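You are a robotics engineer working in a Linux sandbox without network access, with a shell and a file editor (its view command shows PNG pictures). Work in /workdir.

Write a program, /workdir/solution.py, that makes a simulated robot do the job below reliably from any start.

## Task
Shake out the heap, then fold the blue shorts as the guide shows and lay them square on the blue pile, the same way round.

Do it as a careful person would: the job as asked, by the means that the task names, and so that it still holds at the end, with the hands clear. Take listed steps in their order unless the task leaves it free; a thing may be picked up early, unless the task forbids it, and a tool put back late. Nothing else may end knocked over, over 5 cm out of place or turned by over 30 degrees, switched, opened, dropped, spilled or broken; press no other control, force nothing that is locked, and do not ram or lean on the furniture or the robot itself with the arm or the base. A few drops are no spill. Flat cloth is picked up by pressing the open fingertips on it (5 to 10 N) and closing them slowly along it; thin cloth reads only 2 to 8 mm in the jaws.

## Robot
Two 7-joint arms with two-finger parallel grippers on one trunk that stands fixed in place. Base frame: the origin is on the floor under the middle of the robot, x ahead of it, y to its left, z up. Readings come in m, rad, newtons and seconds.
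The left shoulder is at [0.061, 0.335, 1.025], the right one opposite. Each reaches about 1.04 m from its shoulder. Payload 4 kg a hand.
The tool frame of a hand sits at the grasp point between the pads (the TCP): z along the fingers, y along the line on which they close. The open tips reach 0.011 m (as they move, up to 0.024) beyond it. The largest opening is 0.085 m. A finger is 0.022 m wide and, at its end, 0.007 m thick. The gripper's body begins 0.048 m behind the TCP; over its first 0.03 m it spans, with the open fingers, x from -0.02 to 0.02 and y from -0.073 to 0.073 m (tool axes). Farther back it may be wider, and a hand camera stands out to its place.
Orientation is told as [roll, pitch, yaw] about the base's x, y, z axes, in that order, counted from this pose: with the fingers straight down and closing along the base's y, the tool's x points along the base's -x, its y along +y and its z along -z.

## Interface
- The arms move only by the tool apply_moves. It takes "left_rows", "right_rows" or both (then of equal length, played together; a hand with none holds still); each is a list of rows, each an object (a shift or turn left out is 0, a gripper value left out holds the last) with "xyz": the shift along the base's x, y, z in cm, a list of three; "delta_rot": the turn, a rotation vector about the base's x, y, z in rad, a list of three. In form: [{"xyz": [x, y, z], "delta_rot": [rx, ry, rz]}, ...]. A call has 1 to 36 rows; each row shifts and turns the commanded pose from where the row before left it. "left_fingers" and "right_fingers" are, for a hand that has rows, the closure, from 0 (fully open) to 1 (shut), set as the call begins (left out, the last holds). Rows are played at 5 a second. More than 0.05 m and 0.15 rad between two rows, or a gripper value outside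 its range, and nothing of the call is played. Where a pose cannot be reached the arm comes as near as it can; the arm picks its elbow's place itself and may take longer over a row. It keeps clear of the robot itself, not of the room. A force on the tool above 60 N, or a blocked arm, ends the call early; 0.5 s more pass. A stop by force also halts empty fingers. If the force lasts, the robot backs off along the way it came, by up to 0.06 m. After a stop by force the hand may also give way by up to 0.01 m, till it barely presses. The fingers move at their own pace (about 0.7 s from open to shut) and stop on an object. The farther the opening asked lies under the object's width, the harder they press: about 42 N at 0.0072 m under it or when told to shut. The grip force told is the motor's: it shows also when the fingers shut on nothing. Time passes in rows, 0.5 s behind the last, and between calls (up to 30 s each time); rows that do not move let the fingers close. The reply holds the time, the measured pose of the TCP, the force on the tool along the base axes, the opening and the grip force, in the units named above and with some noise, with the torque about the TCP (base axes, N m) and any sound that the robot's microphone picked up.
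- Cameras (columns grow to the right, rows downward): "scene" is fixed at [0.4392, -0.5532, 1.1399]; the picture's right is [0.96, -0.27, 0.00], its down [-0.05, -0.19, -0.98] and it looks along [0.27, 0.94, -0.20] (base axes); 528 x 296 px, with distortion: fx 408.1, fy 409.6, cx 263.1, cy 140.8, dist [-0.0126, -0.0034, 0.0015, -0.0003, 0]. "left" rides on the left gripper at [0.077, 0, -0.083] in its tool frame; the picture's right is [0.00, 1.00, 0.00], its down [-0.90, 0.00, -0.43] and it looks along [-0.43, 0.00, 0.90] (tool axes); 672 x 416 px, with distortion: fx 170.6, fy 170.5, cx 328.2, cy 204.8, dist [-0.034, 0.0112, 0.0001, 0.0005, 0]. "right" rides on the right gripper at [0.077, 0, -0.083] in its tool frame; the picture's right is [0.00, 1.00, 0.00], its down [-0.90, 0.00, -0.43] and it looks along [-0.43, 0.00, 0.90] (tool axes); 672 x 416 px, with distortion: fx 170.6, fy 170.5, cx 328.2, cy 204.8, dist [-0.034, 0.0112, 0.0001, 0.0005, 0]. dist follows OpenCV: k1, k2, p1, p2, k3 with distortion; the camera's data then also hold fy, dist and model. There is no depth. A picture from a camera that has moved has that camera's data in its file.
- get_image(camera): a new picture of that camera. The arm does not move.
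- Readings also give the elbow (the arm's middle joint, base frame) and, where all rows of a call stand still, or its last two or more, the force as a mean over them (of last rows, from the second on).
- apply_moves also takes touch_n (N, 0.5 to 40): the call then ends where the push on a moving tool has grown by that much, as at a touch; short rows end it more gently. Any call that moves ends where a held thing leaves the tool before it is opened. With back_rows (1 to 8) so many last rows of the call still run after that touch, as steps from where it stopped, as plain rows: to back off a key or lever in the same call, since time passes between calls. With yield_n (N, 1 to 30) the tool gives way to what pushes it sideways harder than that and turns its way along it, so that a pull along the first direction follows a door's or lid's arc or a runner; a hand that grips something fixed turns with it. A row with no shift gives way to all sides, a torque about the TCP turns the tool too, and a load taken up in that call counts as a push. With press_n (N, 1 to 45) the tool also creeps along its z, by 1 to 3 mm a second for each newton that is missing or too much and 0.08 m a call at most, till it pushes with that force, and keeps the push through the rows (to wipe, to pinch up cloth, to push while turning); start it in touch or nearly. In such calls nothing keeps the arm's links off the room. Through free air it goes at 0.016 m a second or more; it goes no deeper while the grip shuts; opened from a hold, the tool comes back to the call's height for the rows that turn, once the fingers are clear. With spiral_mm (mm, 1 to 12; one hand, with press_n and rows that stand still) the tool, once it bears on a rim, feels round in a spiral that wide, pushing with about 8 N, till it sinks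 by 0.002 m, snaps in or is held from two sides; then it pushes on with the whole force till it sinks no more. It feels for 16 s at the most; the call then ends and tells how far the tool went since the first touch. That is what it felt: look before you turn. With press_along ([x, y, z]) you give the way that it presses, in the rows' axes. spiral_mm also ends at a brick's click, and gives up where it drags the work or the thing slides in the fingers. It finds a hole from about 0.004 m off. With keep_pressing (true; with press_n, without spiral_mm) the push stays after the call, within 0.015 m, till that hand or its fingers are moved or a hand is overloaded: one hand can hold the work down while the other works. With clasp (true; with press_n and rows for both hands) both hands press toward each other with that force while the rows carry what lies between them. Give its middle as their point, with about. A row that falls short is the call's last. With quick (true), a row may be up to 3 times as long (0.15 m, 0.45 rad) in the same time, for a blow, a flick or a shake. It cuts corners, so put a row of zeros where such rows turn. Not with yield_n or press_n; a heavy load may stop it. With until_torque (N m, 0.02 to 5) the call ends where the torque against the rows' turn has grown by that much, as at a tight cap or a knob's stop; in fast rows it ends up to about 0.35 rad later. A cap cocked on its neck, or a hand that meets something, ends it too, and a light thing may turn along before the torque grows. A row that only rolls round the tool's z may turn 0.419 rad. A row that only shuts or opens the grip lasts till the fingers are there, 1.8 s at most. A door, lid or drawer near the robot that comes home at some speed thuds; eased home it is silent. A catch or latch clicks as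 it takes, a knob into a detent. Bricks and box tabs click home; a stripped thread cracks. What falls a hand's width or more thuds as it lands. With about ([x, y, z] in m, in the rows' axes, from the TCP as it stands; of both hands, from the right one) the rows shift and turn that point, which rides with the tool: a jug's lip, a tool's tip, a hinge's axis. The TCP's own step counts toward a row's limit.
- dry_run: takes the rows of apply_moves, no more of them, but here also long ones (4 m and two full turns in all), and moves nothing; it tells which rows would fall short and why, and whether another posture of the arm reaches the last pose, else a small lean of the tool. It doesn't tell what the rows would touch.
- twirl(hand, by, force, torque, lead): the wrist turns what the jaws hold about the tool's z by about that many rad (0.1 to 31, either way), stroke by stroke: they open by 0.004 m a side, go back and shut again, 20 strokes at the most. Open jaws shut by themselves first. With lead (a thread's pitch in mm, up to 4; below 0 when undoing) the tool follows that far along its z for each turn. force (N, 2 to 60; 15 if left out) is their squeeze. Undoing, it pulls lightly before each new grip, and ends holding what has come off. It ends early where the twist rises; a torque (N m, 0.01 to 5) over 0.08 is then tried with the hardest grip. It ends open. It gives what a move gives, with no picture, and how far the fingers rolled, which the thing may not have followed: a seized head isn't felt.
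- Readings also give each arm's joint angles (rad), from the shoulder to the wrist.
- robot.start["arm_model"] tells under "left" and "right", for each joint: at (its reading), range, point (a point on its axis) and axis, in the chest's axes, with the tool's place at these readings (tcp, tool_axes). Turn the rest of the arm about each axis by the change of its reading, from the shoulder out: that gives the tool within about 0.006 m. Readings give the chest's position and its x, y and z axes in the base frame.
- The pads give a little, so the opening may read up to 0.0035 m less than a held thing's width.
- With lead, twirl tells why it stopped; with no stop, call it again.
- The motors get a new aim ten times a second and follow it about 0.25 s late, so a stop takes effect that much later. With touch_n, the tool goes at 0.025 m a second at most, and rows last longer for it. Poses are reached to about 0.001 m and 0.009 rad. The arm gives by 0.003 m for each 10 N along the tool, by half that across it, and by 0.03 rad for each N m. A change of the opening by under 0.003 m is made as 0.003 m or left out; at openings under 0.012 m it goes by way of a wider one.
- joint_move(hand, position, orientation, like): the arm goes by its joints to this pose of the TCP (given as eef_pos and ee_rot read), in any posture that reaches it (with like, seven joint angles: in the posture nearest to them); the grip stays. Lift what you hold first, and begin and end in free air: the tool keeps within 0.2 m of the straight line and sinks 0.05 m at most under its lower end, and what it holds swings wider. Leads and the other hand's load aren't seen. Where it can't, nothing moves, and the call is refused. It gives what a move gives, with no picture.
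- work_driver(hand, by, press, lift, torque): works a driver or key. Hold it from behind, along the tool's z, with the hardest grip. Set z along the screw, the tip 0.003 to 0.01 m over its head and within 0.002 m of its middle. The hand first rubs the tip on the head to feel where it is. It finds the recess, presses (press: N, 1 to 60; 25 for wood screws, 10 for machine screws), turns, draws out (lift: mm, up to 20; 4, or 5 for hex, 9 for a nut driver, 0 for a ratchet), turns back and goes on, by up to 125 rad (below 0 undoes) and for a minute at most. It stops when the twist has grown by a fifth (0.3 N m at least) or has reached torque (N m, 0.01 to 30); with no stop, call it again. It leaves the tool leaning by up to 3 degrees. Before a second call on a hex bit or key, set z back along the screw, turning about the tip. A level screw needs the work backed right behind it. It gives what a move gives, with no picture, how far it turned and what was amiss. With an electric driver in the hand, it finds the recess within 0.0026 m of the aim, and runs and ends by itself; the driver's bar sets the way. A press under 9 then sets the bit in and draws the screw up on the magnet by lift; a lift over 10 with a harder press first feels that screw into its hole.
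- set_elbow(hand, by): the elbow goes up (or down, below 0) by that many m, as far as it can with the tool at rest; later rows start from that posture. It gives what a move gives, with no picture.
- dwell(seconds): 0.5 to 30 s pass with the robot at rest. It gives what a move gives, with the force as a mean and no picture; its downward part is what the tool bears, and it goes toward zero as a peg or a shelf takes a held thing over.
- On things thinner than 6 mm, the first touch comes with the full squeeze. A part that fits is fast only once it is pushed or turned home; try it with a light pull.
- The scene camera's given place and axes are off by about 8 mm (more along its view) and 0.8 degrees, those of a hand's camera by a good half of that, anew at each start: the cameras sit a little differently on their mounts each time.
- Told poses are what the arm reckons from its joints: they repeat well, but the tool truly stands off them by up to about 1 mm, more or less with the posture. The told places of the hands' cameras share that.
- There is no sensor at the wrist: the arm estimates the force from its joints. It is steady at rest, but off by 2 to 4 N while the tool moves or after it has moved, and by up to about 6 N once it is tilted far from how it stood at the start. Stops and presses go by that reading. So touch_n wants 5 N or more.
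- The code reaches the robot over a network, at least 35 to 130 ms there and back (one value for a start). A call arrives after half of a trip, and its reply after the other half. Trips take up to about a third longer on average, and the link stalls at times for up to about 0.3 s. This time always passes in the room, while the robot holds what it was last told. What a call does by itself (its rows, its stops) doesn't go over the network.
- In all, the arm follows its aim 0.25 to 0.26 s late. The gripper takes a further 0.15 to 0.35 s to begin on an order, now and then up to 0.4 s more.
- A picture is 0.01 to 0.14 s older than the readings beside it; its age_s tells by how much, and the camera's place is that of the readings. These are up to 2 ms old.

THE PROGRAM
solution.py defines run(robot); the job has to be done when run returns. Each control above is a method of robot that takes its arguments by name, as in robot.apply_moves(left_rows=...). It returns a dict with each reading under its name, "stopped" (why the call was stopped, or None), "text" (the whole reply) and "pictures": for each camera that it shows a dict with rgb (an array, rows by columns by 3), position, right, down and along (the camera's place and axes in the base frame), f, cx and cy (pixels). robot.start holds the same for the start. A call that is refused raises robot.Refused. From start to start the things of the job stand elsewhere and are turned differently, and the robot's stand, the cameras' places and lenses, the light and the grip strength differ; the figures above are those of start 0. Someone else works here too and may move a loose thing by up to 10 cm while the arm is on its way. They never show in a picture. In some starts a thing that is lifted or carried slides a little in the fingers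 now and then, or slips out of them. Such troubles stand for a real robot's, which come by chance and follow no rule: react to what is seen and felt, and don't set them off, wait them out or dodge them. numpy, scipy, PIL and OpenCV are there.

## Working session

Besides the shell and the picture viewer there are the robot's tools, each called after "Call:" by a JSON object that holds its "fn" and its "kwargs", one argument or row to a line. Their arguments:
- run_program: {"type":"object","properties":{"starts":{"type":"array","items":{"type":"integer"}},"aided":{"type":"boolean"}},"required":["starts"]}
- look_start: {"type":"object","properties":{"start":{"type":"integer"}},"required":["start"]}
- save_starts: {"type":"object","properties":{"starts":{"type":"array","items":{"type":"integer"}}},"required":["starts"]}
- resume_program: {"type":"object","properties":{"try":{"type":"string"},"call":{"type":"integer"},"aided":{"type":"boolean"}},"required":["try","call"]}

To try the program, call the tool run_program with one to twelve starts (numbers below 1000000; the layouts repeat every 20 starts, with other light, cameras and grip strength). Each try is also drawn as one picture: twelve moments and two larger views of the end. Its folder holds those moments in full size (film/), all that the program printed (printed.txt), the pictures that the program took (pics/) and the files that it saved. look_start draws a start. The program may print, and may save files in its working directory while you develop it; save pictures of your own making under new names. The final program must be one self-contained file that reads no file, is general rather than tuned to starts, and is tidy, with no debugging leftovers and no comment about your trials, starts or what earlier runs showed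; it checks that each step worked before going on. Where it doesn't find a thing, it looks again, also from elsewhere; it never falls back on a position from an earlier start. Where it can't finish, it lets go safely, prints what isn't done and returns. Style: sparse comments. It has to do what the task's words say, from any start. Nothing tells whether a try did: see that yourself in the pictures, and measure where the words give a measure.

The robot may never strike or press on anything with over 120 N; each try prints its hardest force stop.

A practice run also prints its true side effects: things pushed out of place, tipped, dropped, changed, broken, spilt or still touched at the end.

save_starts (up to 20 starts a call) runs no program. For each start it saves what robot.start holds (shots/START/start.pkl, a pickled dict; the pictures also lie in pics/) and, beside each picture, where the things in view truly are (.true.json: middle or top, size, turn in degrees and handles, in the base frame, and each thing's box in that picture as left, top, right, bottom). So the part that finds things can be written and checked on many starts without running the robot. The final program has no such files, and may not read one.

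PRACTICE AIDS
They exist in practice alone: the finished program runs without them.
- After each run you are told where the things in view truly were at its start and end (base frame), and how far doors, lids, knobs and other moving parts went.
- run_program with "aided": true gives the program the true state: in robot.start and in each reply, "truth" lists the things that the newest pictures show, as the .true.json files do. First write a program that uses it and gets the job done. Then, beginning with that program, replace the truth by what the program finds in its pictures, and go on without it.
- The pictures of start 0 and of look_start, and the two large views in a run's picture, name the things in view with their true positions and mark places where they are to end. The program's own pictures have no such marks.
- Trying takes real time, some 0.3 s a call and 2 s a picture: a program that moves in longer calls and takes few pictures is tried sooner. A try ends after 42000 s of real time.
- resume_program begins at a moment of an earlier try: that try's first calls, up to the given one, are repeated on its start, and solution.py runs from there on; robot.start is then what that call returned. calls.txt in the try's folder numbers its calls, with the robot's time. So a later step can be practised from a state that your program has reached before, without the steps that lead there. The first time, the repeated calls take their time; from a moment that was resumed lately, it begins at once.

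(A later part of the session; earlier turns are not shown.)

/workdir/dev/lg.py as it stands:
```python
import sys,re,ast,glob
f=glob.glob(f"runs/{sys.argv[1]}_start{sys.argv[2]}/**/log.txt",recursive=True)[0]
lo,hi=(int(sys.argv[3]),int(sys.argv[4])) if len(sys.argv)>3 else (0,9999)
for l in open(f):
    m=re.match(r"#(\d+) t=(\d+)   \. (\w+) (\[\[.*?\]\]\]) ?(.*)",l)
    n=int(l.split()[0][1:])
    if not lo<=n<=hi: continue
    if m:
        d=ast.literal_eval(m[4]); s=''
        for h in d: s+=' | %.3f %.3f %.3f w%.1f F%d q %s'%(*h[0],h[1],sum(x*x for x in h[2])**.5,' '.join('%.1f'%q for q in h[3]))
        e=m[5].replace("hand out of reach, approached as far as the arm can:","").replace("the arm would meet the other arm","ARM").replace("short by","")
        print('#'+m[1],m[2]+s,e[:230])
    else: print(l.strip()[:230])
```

View /workdir/v/b.png

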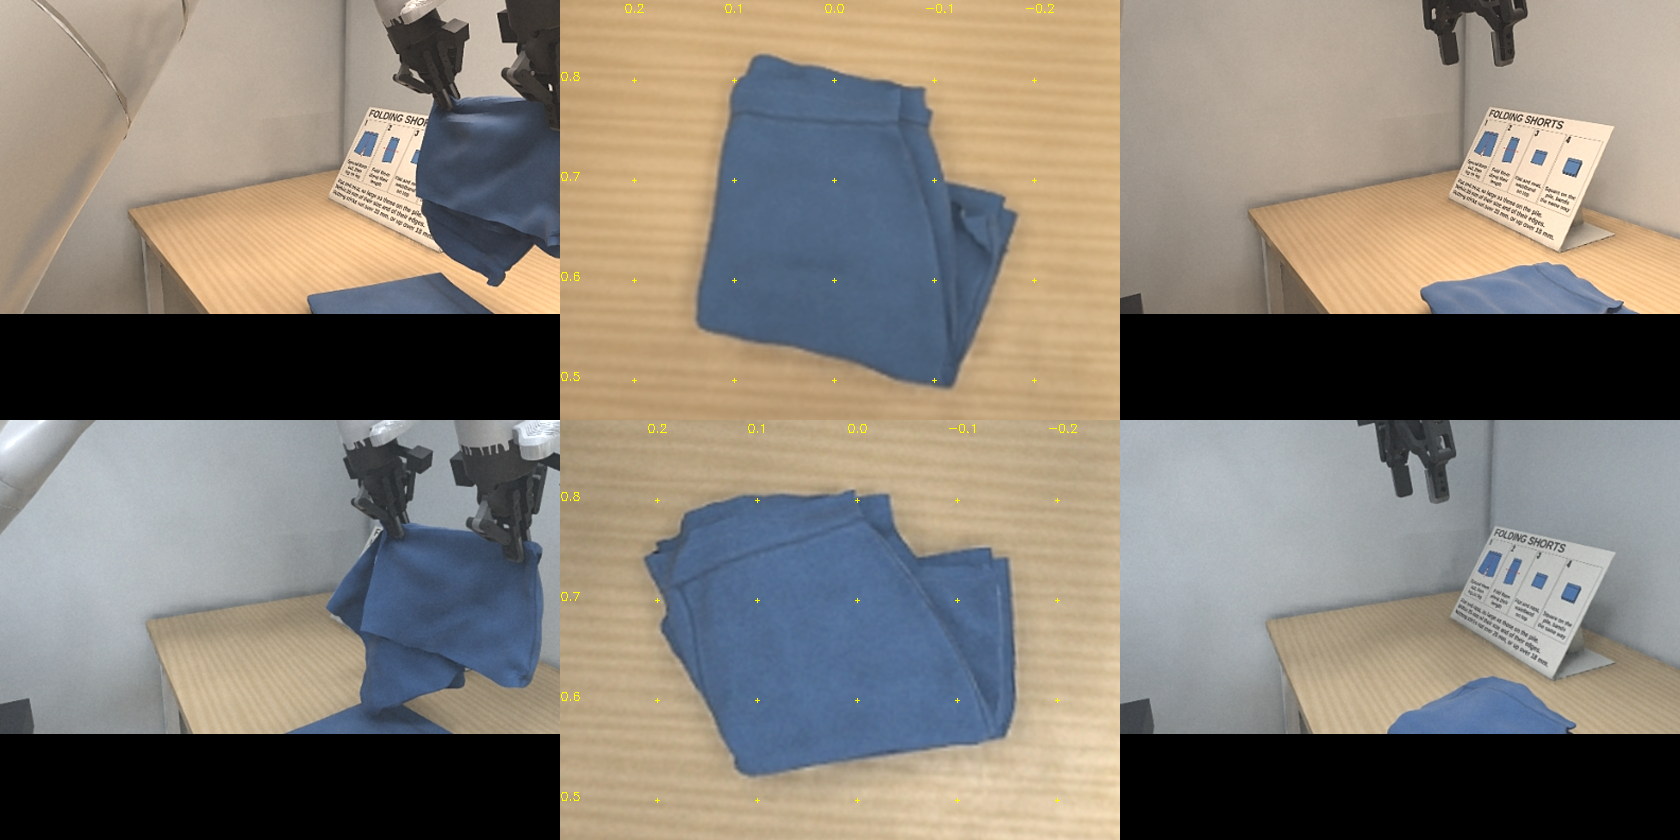

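View /workdir/runs/019_start16/film.png

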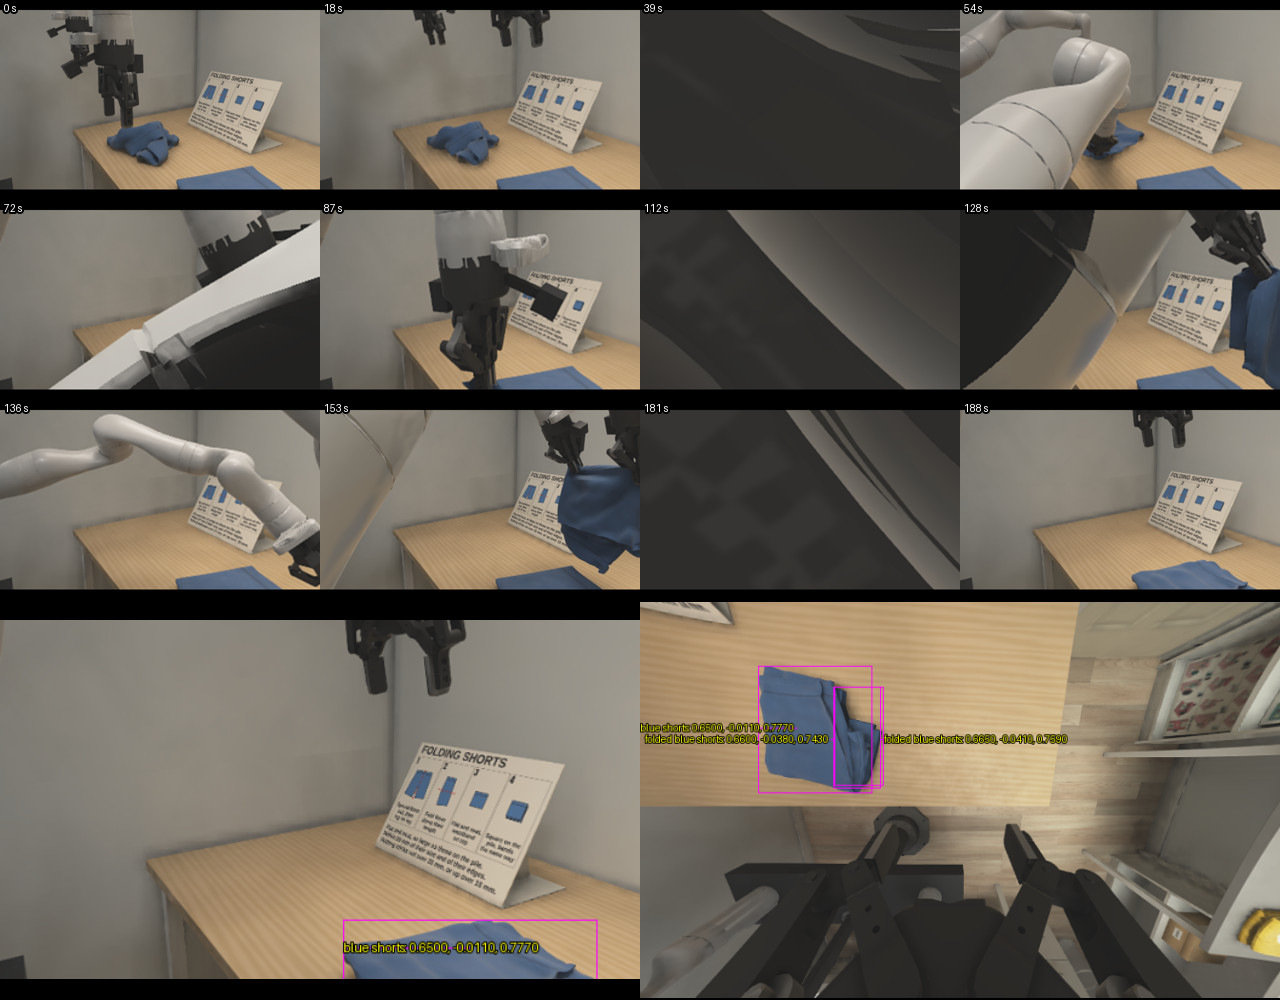

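```bash
cd /workdir && for s in 0 1 7 16 6 9; do echo "--- $s"; grep -A1 -E " (fold1|fold2|hang1|hang2) p" runs/019_start$s/log.txt | grep -v "^--" | cut -c1-200; done; python3 dev/lg.py 019 6 54 66 | cut -c1-200
```

```text
--- 0
#85 t=236 fold1 p19 {'left': [0.484, -0.438], 'right': [0.871, -0.403]} {'left': 0.06, 'right': 0.085} [[-0.819, 0.504], [0.066, 0.332]]
#85 t=236     true [[0.931, -0.662, 0.742], [0.905, -0.135, 0.76], [0.467, -0.239, 0.739], [0.484, -0.622, 0.736]] [0.455, -0.434, 0.736] 0.87 0.766
#90 t=250 hang1 p20
#90 t=250     true [[0.743, -0.574, 0.858], [0.796, -0.548, 0.848], [0.606, -0.137, 0.935], [0.565, -0.177, 0.953]] [0.614, -0.149, 1.096] 0.15 1.119
#97 t=261 fold2 p23 [0.775, -0.235, 3.842] [[0.599, -0.383], [0.745, -0.592]] [0.148, 0.255, 0.468, 0.965]
#97 t=261     true [[0.599, -0.71, 0.737], [0.625, -0.711, 0.759], [0.886, -0.337, 0.74], [0.836, -0.341, 0.736]] [0.781, -0.234, 0.762] 0.43 0.788
#104 t=274 hang2 p24 0.204 [6.8, 6.5]
#104 t=274     true [[0.828, -0.085, 0.903], [0.805, -0.105, 0.937], [0.818, 0.043, 0.836], [0.786, 0.032, 0.834]] [0.762, 0.182, 0.865] 0.1 1.114
--- 1
#42 t=116 fold1 p9 {'left': [0.484, -0.439], 'right': [0.871, -0.418]} {'left': 0.06, 'right': 0.085} [[-0.52, 0.856], [0.048, 0.316]]
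#42 t=116     true [[0.909, -0.674, 0.752], [0.905, -0.136, 0.752], [0.45, -0.243, 0.747], [0.487, -0.62, 0.737]] [0.456, -0.43, 0.737] 0.89 0.777
#47 t=130 hang1 p10
#47 t=130     true [[0.788, -0.554, 0.854], [0.846, -0.533, 0.85], [0.618, -0.133, 0.943], [0.611, -0.158, 0.941]] [0.603, -0.149, 1.117] 0.16 1.125
#54 t=140 fold2 p13 [0.774, -0.18, 3.842] None [0.122, 0.258, 0.472, 0.958]
#54 t=140     true [[0.58, -0.639, 0.736], [0.615, -0.661, 0.75], [0.862, -0.272, 0.741], [0.824, -0.292, 0.742]] [0.782, -0.177, 0.741] 0.43 0.782
--- 7
#53 t=144 fold1 p12 {'left': [0.474, -0.4], 'right': [0.868, -0.374]} {'left': 0.06, 'right': 0.085} [[-0.508, 0.845], [0.052, 0.322]]
#53 t=144     true [[0.901, -0.629, 0.758], [0.905, -0.106, 0.751], [0.456, -0.208, 0.743], [0.441, -0.585, 0.746]] [0.442, -0.4, 0.737] 0.91 0.765
#58 t=155 hang1 p13
#58 t=155     true [[0.769, -0.567, 0.853], [0.848, -0.519, 0.86], [0.61, -0.135, 0.96], [0.583, -0.161, 0.945]] [0.603, -0.151, 1.117] 0.15 1.133
#65 t=168 fold2 p16 [0.773, -0.159, 3.842] None [0.123, 0.271, 0.48, 0.977]
#65 t=168     true [[0.587, -0.588, 0.737], [0.608, -0.642, 0.75], [0.859, -0.256, 0.742], [0.845, -0.276, 0.736]] [0.794, -0.163, 0.742] 0.44 0.782
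--- 16
#42 t=117 fold1 p9 {'left': [0.472, -0.439], 'right': [0.858, -0.416]} {'left': 0.06, 'right': 0.085} [[-0.832, 0.514], [0.049, 0.321]]
#42 t=117     true [[0.901, -0.668, 0.765], [0.887, -0.137, 0.754], [0.441, -0.254, 0.741], [0.46, -0.626, 0.742]] [0.439, -0.449, 0.737] 0.9 0.776
#47 t=128 hang1 p10
#47 t=128     true [[0.722, -0.563, 0.876], [0.805, -0.538, 0.85], [0.629, -0.12, 0.951], [0.561, -0.182, 0.953]] [0.617, -0.156, 1.092] 0.16 1.121
#54 t=140 fold2 p13 [0.775, -0.198, 3.842] [[0.593, -0.355], [0.74, -0.569]] [0.142, 0.259, 0.449, 0.979]
#54 t=140     true [[0.586, -0.612, 0.736], [0.621, -0.678, 0.753], [0.897, -0.311, 0.743], [0.81, -0.313, 0.736]] [0.79, -0.21, 0.737] 0.44 0.773
#61 t=153 hang2 p14 0.205 [7.2, 7.2]
#61 t=153     true [[0.745, -0.174, 0.925], [0.688, -0.182, 0.953], [0.813, -0.066, 0.838], [0.749, -0.077, 0.833]] [0.807, 0.072, 0.845] 0.1 1.11
--- 6
#53 t=138 fold1 p12 {'left': [0.486, -0.442], 'right': [0.878, -0.394]} {'left': 0.06, 'right': 0.083} [[-0.819, 0.504], [0.129, 0.318]]
#53 t=138     true [[0.94, -0.652, 0.748], [0.889, -0.133, 0.756], [0.461, -0.25, 0.742], [0.461, -0.621, 0.746]] [0.452, -0.434, 0.737] 0.88 0.781
#58 t=153 hang1 p13
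#58 t=153     true [[0.718, -0.572, 0.872], [0.797, -0.551, 0.864], [0.619, -0.13, 0.947], [0.577, -0.168, 0.951]] [0.604, -0.151, 1.097] 0.16 1.12
#65 t=163 fold2 p16 [0.774, -0.22, 3.842] [[0.604, -0.366], [0.751, -0.563]] [0.141, 0.246, 0.472, 0.951]
#65 t=163     true [[0.581, -0.662, 0.736], [0.621, -0.689, 0.755], [0.887, -0.311, 0.74], [0.85, -0.305, 0.736]] [0.771, -0.214, 0.768] 0.43 0.783
#72 t=177 hang2 p17 0.194 [7.8, 9.2]
#72 t=177     true [[0.706, 0.087, 0.776], [0.772, -0.128, 0.919], [0.831, 0.006, 0.843], [0.757, 0.116, 0.788]] [0.836, 0.143, 0.853] 0.13 1.109
--- 9
#62 t=158 fold1 p16 {'left': [0.486, -0.432], 'right': [0.883, -0.385]} {'left': 0.06, 'right': 0.085} [[-0.514, 0.851], [0.139, 0.334]]
#62 t=158     true [[0.911, -0.118, 0.749], [0.94, -0.651, 0.751], [0.468, -0.619, 0.738], [0.462, -0.245, 0.741]] [0.455, -0.429, 0.738] 0.88 0.774
#67 t=172 hang1 p17
#67 t=172     true [[0.829, -0.561, 0.861], [0.8, -0.569, 0.856], [0.582, -0.163, 0.934], [0.613, -0.144, 0.943]] [0.602, -0.152, 1.118] 0.14 1.125
#74 t=186 fold2 p20 [0.774, -0.217, 3.842] None [0.119, 0.26, 0.476, 0.962]
#74 t=186     true [[0.6, -0.703, 0.75], [0.582, -0.706, 0.737], [0.817, -0.313, 0.736], [0.852, -0.314, 0.744]] [0.781, -0.208, 0.738] 0.44 0.777
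#54 143 | 0.482 -0.437 0.764 w60.3 F1 q 1.2 1.3 0.2 0.8 0.1 0.4 -0.5 | 0.873 -0.395 0.765 w82.1 F0 q -0.2 1.2 -0.3 0.9 0.2 0.5 0.2 
#55 144 | 0.482 -0.437 0.759 w60.3 F3 q 1.2 1.3 0.2 0.8 0.1 0.4 -0.5 | 0.874 -0.395 0.756 w82.1 F2 q -0.2 1.2 -0.3 0.9 0.2 0.5 0.2 
#56 149 | 0.486 -0.438 0.763 w6.3 F10 q 1.2 1.3 0.2 0.8 0.1 0.4 -0.5 | 0.876 -0.396 0.763 w4.8 F10 q -0.2 1.2 -0.3 0.9 0.2 0.5 0.2 
#57 153 | 0.608 -0.170 1.122 w5.2 F6 q 0.5 0.6 -0.3 1.0 0.2 0.9 0.8 | 0.765 -0.519 1.131 w4.1 F3 q -0.2 0.7 0.1 0.8 -0.0 1.1 -0.9 
#58 t=153 hang1 p13
#58 t=153     true [[0.718, -0.572, 0.872], [0.797, -0.551, 0.864], [0.619, -0.13, 0.947], [0.577, -0.168, 0.951]] [0.604, -0.151, 1.097] 0.16 1.12
#59 157 | 0.760 -0.239 0.771 w4.8 F1 q 0.5 1.4 -0.6 0.7 0.6 0.4 1.6 | 0.475 -0.488 0.768 w4.1 F4 q 0.1 0.7 0.3 2.3 -0.6 -0.2 -1.7 
#60 158 | 0.761 -0.240 0.772 w30.0 F2 q 0.5 1.4 -0.6 0.7 0.6 0.4 1.6 | 0.476 -0.489 0.767 w30.0 F2 q 0.1 0.7 0.3 2.3 -0.6 -0.2 -1.7 
#61 160 | 0.749 -0.226 0.878 w30.0 F1 q 0.4 1.2 -0.6 0.8 0.6 0.5 1.6 | 0.468 -0.480 0.879 w30.0 F2 q 0.5 0.5 0.9 2.2 -0.4 0.3 -1.8 
#62 163 | 0.540 0.013 1.160 w85.1 F1 q 0.8 0.6 0.4 0.8 -0.1 1.7 -0.5 | 0.541 -0.421 1.161 w85.1 F3 q -0.5 0.3 -0.4 1.2 0.1 1.5 0.1 
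#63 t=163 pile p14 [0.681, -0.013, 0.137] 1.0
#63 t=163     true [[[0.682, -0.024, 0.759], -81.0], [[0.673, -0.023, 0.743], -82.0]]
#65 t=163 survey p16 0.103
#65 t=163     true [[0.581, -0.662, 0.736], [0.621, -0.689, 0.755], [0.887, -0.311, 0.74], [0.85, -0.305, 0.736]] [0.771, -0.214, 0.768] 0.43 0.783
#65 t=163 STEP fold_onto_pile
#65 t=163 fold2 p16 [0.774, -0.22, 3.842] [[0.604, -0.366], [0.751, -0.563]] [0.141, 0.246, 0.472, 0.951]
#65 t=163     true [[0.581, -0.662, 0.736], [0.621, -0.689, 0.755], [0.887, -0.311, 0.74], [0.85, -0.305, 0.736]] [0.771, -0.214, 0.768] 0.43 0.783
#66 166 | 0.618 -0.385 0.763 w75.1 F3 q 0.9 1.4 0.1 0.6 -0.2 0.5 0.1 | 0.734 -0.538 0.761 w75.1 F2 q -0.3 1.3 -0.1 0.6 0.1 1.3 -0.7 
```

```bash
cd /workdir && python3 dev/lg.py 019 0 43 50 | cut -c1-420; echo; python3 dev/lg.py 019 4 32 36 | cut -c1-420; echo; python3 dev/lg.py 019 8 13 19 | cut -c1-330; echo;  python3 dev/lg.py 019 8 82 87 | cut -c1-330; echo; python3 dev/lg.py 019 9 6 11 | cut -c1-330; python3 dev/tv.py 019 '3:survey,9:survey,4:survey,8:survey' - 0.0025 6
```

```text
#43 t=119 survey p9 0.149
#43 t=119     true [[0.82, -0.635, 0.764], [0.814, -0.144, 0.746], [0.626, -0.18, 0.784], [0.472, -0.503, 0.747]] [0.54, -0.329, 0.737] 0.62 0.79
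#43 t=119 waist p9 [0.545, -0.331, -0.415] 1.0 [[0.004, 0.142], [0.005, -0.185]] False None [[0.245, 0.264], [0.462, -0.197]]
#43 t=119     true [[0.82, -0.635, 0.764], [0.814, -0.144, 0.746], [0.626, -0.18, 0.784], [0.472, -0.503, 0.747]] [0.54, -0.329, 0.737] 0.62 0.79
#43 t=119 STEP spread
#44 123 | 0.619 -0.223 0.766 w45.2 F3 q 0.4 1.4 -0.8 0.6 0.4 1.0 1.0 | 0.502 -0.495 0.762 w44.8 F1 q -0.6 0.8 -0.4 1.8 0.5 0.7 1.1 
#45 124 | 0.620 -0.223 0.761 w45.6 F3 q 0.4 1.4 -0.8 0.6 0.4 1.0 1.0 | 0.503 -0.494 0.759 w45.2 F9 q -0.6 0.8 -0.4 1.8 0.5 0.7 1.1 
#46 126 | 0.620 -0.226 0.762 w8.0 F8 q 0.4 1.4 -0.8 0.6 0.4 1.0 1.0 | 0.505 -0.495 0.762 w4.6 F9 q -0.6 0.8 -0.4 1.8 0.5 0.7 1.1 
#47 135 | 0.649 -0.282 0.952 w4.2 F20 q 0.9 1.1 -0.3 0.7 0.8 0.9 0.3 | 0.660 -0.546 0.950 w4.6 F20 q -0.4 0.6 0.1 1.5 -0.5 0.7 -0.7 
#48 138 | 0.481 -0.307 0.781 w4.2 F5 q 1.1 1.2 -0.2 0.8 0.8 1.0 0.1 | 0.479 -0.561 0.773 w4.6 F4 q -1.1 0.8 -0.6 2.1 -0.7 0.0 -0.0 ['stopped in row 6 (right hand): the arm was blocked; the commanded pose is now the measured one']
#48 t=138 TROUBLE stopped in row 6 (right hand): the arm was blocked; the commanded pose
#48 t=138 STEP recover
#48 t=138 STEP shake_out
#49 140 | 0.482 -0.309 0.786 w60.4 F1 q 1.1 1.2 -0.2 0.8 0.8 1.0 0.0 | 0.479 -0.565 0.773 w4.6 F1 q -1.1 0.8 -0.6 2.1 -0.7 0.0 -0.0 
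#50 151 | 0.617 0.625 1.131 w85.1 F1 q -0.5 0.7 -0.1 0.5 0.0 1.7 0.0 | 0.508 -0.128 1.433 w4.2 F1 q 0.1 0.1 -0.5 0.7 0.1 1.6 -0.0 

#32 t=92 survey p6 0.114
#32 t=92     true [[0.752, -0.674, 0.739], [0.667, -0.256, 0.774], [0.706, -0.19, 0.745], [0.575, -0.531, 0.751]] [0.632, -0.354, 0.737] 0.46 0.786
#32 t=92 nowaist p6 0.592
#32 t=92     true [[0.752, -0.674, 0.739], [0.667, -0.256, 0.774], [0.706, -0.19, 0.745], [0.575, -0.531, 0.751]] [0.632, -0.354, 0.737] 0.46 0.786
#32 t=92 STEP hang_by
#32 t=92 tips p6 {'left': [0.894, -0.174], 'right': [0.58, -0.536]}
#32 t=92     true [[0.752, -0.674, 0.739], [0.667, -0.256, 0.774], [0.706, -0.19, 0.745], [0.575, -0.531, 0.751]] [0.632, -0.354, 0.737] 0.46 0.786
#33 95 | 0.875 -0.195 0.761 w50.4 F2 q 0.5 1.5 -0.2 0.5 0.3 0.1 -0.0 | 0.604 -0.524 0.762 w49.9 F2 q -0.2 0.9 0.2 1.3 -0.2 0.9 1.0 
#34 96 | 0.876 -0.195 0.759 w50.4 F5 q 0.5 1.5 -0.2 0.5 0.3 0.1 -0.0 | 0.605 -0.524 0.759 w50.4 F8 q -0.2 0.9 0.2 1.3 -0.2 0.9 1.0 
#35 98 | 0.877 -0.195 0.761 w3.5 F4 q 0.5 1.5 -0.2 0.5 0.3 0.1 -0.0 | 0.607 -0.523 0.763 w16.5 F5 q -0.3 0.9 0.2 1.3 -0.2 0.9 1.0 ['stopped in row 1 (left hand): the held thing left the tool; the commanded pose is now the measured one']
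#35 t=98 TROUBLE stopped in row 1 (left hand): the held thing left the tool; the comman
#35 t=98 STEP recover
#36 99 | 0.876 -0.196 0.876 w3.5 F3 q 0.6 1.3 -0.1 0.6 0.2 0.1 -0.1 | 0.607 -0.522 0.881 w4.8 F2 q 0.1 0.9 0.8 1.2 -0.6 1.3 0.4 

#13 t=43 trailed p2 [0.548, 0.372] 0.0
#13 t=43     true [[0.587, 0.406, 0.75], [0.688, 0.688, 0.865], [0.736, 0.748, 0.88], [0.705, 0.466, 0.746]] [0.729, 0.65, 0.736] 0.32 0.949
#14 46 | 0.715 0.708 0.947 w5.9 F2 q -0.5 1.0 0.1 0.6 -0.1 1.3 0.0 | 0.554 0.385 0.763 w45.1 F2 q 1.0 1.3 -0.0 0.6 0.0 0.7 -0.0 
#15 46 | 0.715 0.708 0.947 w5.9 F2 q -0.5 1.0 0.1 0.6 -0.1 1.3 0.0 | 0.554 0.385 0.761 w45.5 F5 q 1.0 1.3 -0.0 0.6 0.0 0.7 -0.0 
#16 52 | 0.715 0.709 0.947 w5.9 F2 q -0.5 1.0 0.1 0.6 -0.1 1.3 0.0 | 0.555 0.387 0.763 w4.8 F8 q 1.0 1.3 -0.0 0.6 0.0 0.7 -0.0 
#17 54 | 0.715 0.708 0.947 w60.3 F2 q -0.5 1.0 0.1 0.6 -0.1 1.3 0.0 | 0.555 0.387 0.763 w4.8 F8 q 1.0 1.3 -0.0 0.6 0.0 0.7 -0.0 
#18 57 | 0.617 0.618 1.139 w85.1 F1 q -0.4 0.7 0.1 0.6 -0.1 1.6 0.0 | 0.555 0.102 1.419 w0.0 F1 q 0.7 0.3 -0.0 0.8 0.0 1.0 0.0 ['stopped in row 11 (right hand): the held thing left the tool; the commanded pose is now the measured one']
#18 t=57 TROUBLE the cloth left the fingers
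#18 t=57 STEP recover
#19 60 | 0.540 0.064 1.160 w85.1 F1 q 0.5 0.5 -0.1 0.9 0.2 1.6 -0.6 | 0.541 -0.417 1.161 w84.7 F1 q 0.0 0.3 0.3 1.2 -0.2 1.5 0.3 

#82 t=207 survey p20 0.131
#82 t=207     true [[0.742, -0.233, 0.75], [0.843, -0.626, 0.742], [0.497, -0.378, 0.748], [0.713, -0.137, 0.782]] [0.608, -0.223, 0.739] 0.56 0.803
#82 t=207 waist p20 [0.615, -0.215, -0.553] 0.985 [[0.01, 0.102], [-0.015, -0.195]] False None [[0.211, 0.223], [0.439, -0.233]]
#82 t=207     true [[0.742, -0.233, 0.75], [0.843, -0.626, 0.742], [0.497, -0.378, 0.748], [0.713, -0.137, 0.782]] [0.608, -0.223, 0.739] 0.56 0.803
#82 t=207 STEP spread
#83 210 | 0.671 -0.170 0.763 w45.1 F0 q 0.7 1.2 0.1 0.7 -0.0 0.9 -0.2 | 0.531 -0.352 0.762 w44.8 F2 q -0.1 0.8 -0.1 1.8 0.2 0.6 -0.6 
#84 211 | 0.671 -0.171 0.762 w45.5 F6 q 0.7 1.2 0.1 0.7 -0.0 0.9 -0.2 | 0.531 -0.352 0.760 w45.1 F7 q -0.1 0.8 -0.1 1.8 0.2 0.6 -0.6 
#85 214 | 0.667 -0.179 0.764 w8.5 F10 q 0.7 1.2 0.1 0.7 -0.0 0.9 -0.2 | 0.536 -0.347 0.762 w7.0 F11 q -0.1 0.8 -0.1 1.8 0.2 0.6 -0.6 
#86 216 | 0.588 -0.255 1.212 w0.0 F1 q 1.2 0.7 0.5 0.8 0.2 0.9 -1.0 | 0.585 -0.524 1.219 w5.2 F2 q -0.8 0.2 -0.4 1.2 -0.1 1.2 0.4 ['stopped in row 7 (left hand): the held thing left the tool; the commanded pose is now the measured one']
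#86 t=216 TROUBLE the cloth left the fingers
#86 t=216 STEP recover
#86 t=216 STEP shake_out
#87 228 | 0.617 0.618 1.139 w85.1 F1 q -0.3 0.7 0.6 0.6 -0.4 1.7 0.2 | 0.693 -0.375 1.196 w5.2 F3 q -0.2 0.6 -0.3 0.6 0.2 1.6 -0.1 

#6 t=21 heap p1 left [0.602, 0.278]
#6 t=21     true [[0.619, 0.484, 0.736], [0.604, 0.354, 0.736], [0.617, 0.365, 0.763], [0.591, 0.42, 0.737]] [0.672, 0.358, 0.803] 0.21 0.844
#7 24 | 0.612 0.306 0.769 w50.3 F2 q 0.3 0.9 0.5 1.5 -0.5 0.9 -0.9 | 0.541 -0.418 1.160 w85.1 F1 q 0.1 0.3 0.5 1.2 -0.2 1.5 0.3 
#8 25 | 0.611 0.306 0.763 w50.3 F3 q 0.3 0.9 0.5 1.5 -0.6 0.9 -0.9 | 0.541 -0.418 1.159 w85.1 F1 q 0.1 0.3 0.5 1.2 -0.2 1.5 0.3 
#9 30 | 0.613 0.306 0.763 w8.1 F8 q 0.3 0.9 0.5 1.5 -0.5 0.9 -0.9 | 0.541 -0.418 1.160 w85.1 F1 q 0.1 0.3 0.5 1.2 -0.2 1.5 0.3 
#9 t=30 STEP shake_out
#10 34 | 0.561 0.305 1.504 w0.0 F2 q 0.1 0.1 0.1 0.7 -0.0 1.4 0.0 | 0.616 -0.618 1.140 w85.1 F1 q -0.3 0.7 0.6 0.6 -0.4 1.7 0.2 ['stopped in row 15 (left hand): the held thing left the tool; the commanded pose is now the measured one']
#10 t=34 TROUBLE the cloth left the fingers
#10 t=34 STEP recover
#11 36 | 0.541 0.004 1.161 w84.7 F2 q 0.6 0.6 -0.2 0.7 0.2 1.7 -0.7 | 0.540 -0.422 1.160 w85.1 F1 q 0.1 0.3 0.5 1.2 -0.2 1.5 0.3 
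```

View /workdir/v/b.png

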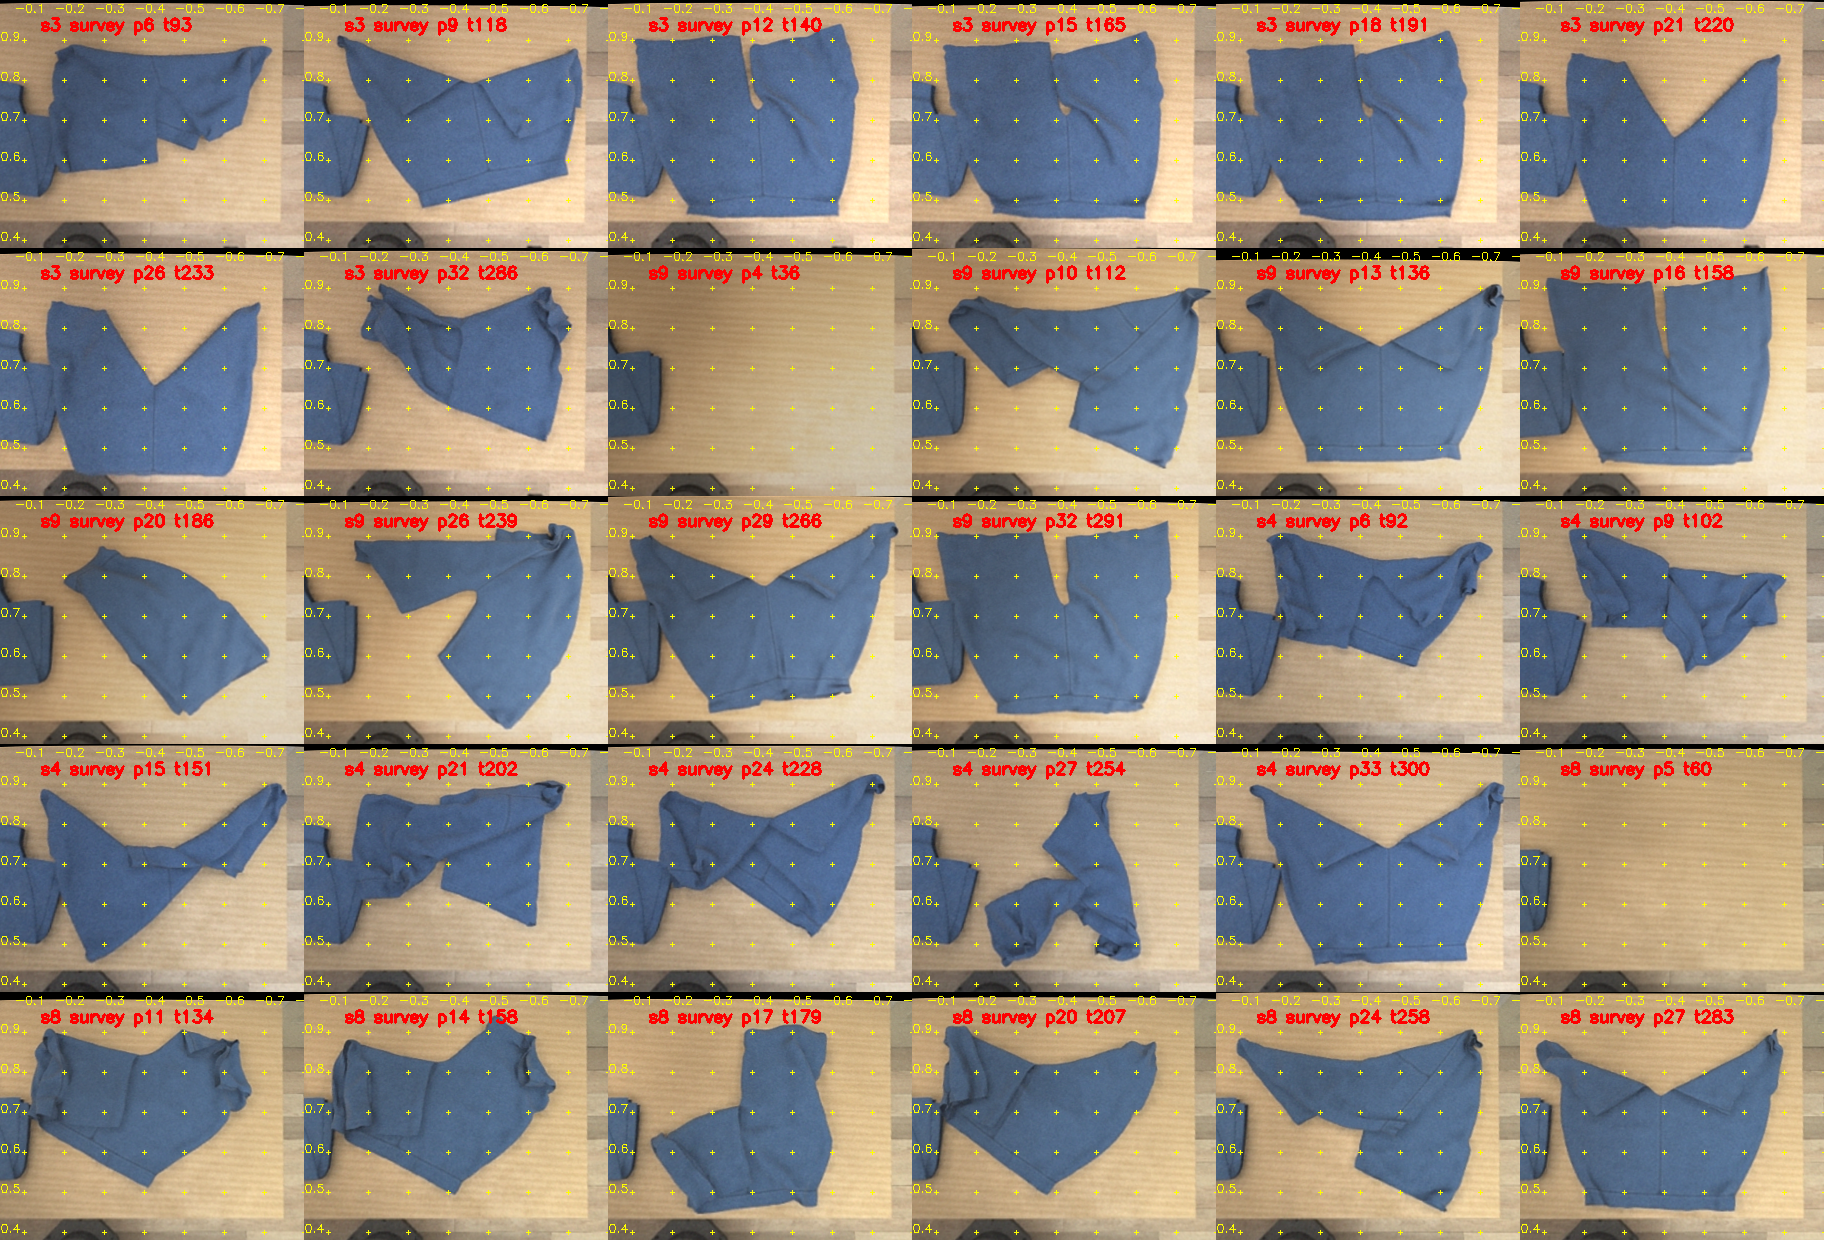

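```bash
cd /workdir && python3 dev/tv.py 019 '2:survey,5:survey,17:survey' - 0.0025 6; for s in 2 5 17 3; do echo "--- $s"; grep -E " (waist|nowaist) p" runs/019_start$s/log.txt | cut -c1-200; done
```

```text
--- 2
#32 t=97 waist p6 [0.592, -0.358, -0.0] 1.0 [[0.003, 0.185], [0.005, -0.184]] True None [[0.286, 0.299], [0.265, -0.272]]
#42 t=118 waist p9 [0.48, -0.355, 0.048] 0.976 [[-0.011, 0.161], [-0.019, -0.133]] False [[0.43, 0.026], [0.442, -0.011]] [[0.449, 0.276], [0.44, -0.181]]
#42 t=118 nowaist p9 0.976
#53 t=142 nowaist p12 0.451
#64 t=171 nowaist p15 0.454
#85 t=228 waist p21 [0.483, -0.425, 0.09] 1.0 [[-0.004, 0.172], [0.012, -0.183]] True [[0.284, 0.003], [0.284, 0.003]] [[0.435, 0.31], [0.421, -0.236]]
#95 t=251 waist p24 [0.462, -0.36, -0.01] 1.0 [[0.001, 0.167], [0.005, -0.159]] False [[0.457, 0.065], [0.444, -0.023]] [[0.453, 0.301], [0.466, -0.181]]
#95 t=251 nowaist p24 1.0
#106 t=277 waist p27 [0.418, -0.398, 0.011] 1.0 [[-0.007, 0.183], [0.005, -0.18]] True [[0.443, 0.087], [0.462, -0.183]] [[0.456, 0.296], [0.463, -0.194]]
#116 t=302 waist p30 [0.466, -0.356, -0.03] 1.0 [[-0.002, 0.166], [0.005, -0.169]] True [[0.455, 0.074], [0.433, -0.003]] [[0.435, 0.3], [0.464, -0.155]]
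--- 5
#32 t=95 waist p6 [0.594, -0.361, -0.08] 0.971 [[0.001, 0.185], [0.011, -0.194]] True [[0.264, 0.007], [0.264, 0.007]] [[0.33, 0.327], [0.291, -0.292]]
#42 t=116 waist p9 [0.476, -0.372, 0.076] 1.0 [[-0.006, 0.169], [-0.028, -0.145]] False [[0.443, 0.026], [0.445, -0.025]] [[0.458, 0.268], [0.448, -0.223]]
#42 t=116 nowaist p9 1.0
#53 t=145 nowaist p12 0.211
#64 t=173 nowaist p15 0.258
#85 t=222 waist p21 [0.467, -0.414, -0.006] 1.0 [[-0.01, 0.174], [0.011, -0.187]] True [[0.289, 0.007], [0.289, 0.007]] [[0.451, 0.319], [0.441, -0.274]]
#95 t=247 waist p24 [0.466, -0.372, -0.047] 1.0 [[-0.001, 0.156], [0.011, -0.171]] False None [[0.457, 0.319], [0.492, -0.19]]
#95 t=247 nowaist p24 1.0
#106 t=274 nowaist p27 0.187
#117 t=302 nowaist p30 0.256
--- 17
#32 t=96 waist p6 [0.464, -0.443, -0.07] 0.922 [[-0.005, 0.177], [0.009, -0.187]] True [[0.279, 0.002], [0.346, -0.042]] [[0.374, 0.332], [0.43, -0.234]]
#42 t=120 waist p9 [0.484, -0.418, -0.023] 0.872 [[-0.029, 0.165], [-0.01, -0.146]] False [[0.432, 0.065], [0.453, -0.007]] [[0.429, 0.308], [0.387, -0.185]]
#42 t=120 nowaist p9 0.872
#53 t=146 nowaist p12 0.333
#64 t=170 nowaist p15 0.427
#84 t=225 nowaist p21 0.418
#104 t=275 nowaist p27 0.27
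--- 3
#32 t=93 nowaist p6 0.349
#43 t=118 waist p9 [0.523, -0.51, 0.189] 0.971 [[-0.0, 0.176], [0.011, -0.189]] True [[0.273, -0.011], [0.273, -0.011]] [[0.447, 0.304], [0.304, -0.269]]
#53 t=140 waist p12 [0.462, -0.43, 0.06] 0.988 [[0.02, 0.185], [-0.004, -0.18]] True [[0.447, 0.039], [0.424, 0.003]] [[0.457, 0.291], [0.461, -0.218]]
#63 t=165 waist p15 [0.458, -0.436, 0.03] 1.0 [[0.023, 0.188], [-0.003, -0.181]] True None [[0.435, 0.3], [0.453, -0.2]]
#73 t=191 waist p18 [0.452, -0.443, 0.06] 0.98 [[0.029, 0.186], [0.003, -0.178]] True None [[0.44, 0.294], [0.454, -0.204]]
#73 t=191 nowaist p18 0.98
#84 t=220 nowaist p21 0.393
#95 t=233 nowaist p26 0.332
#115 t=286 nowaist p32 0.243
```

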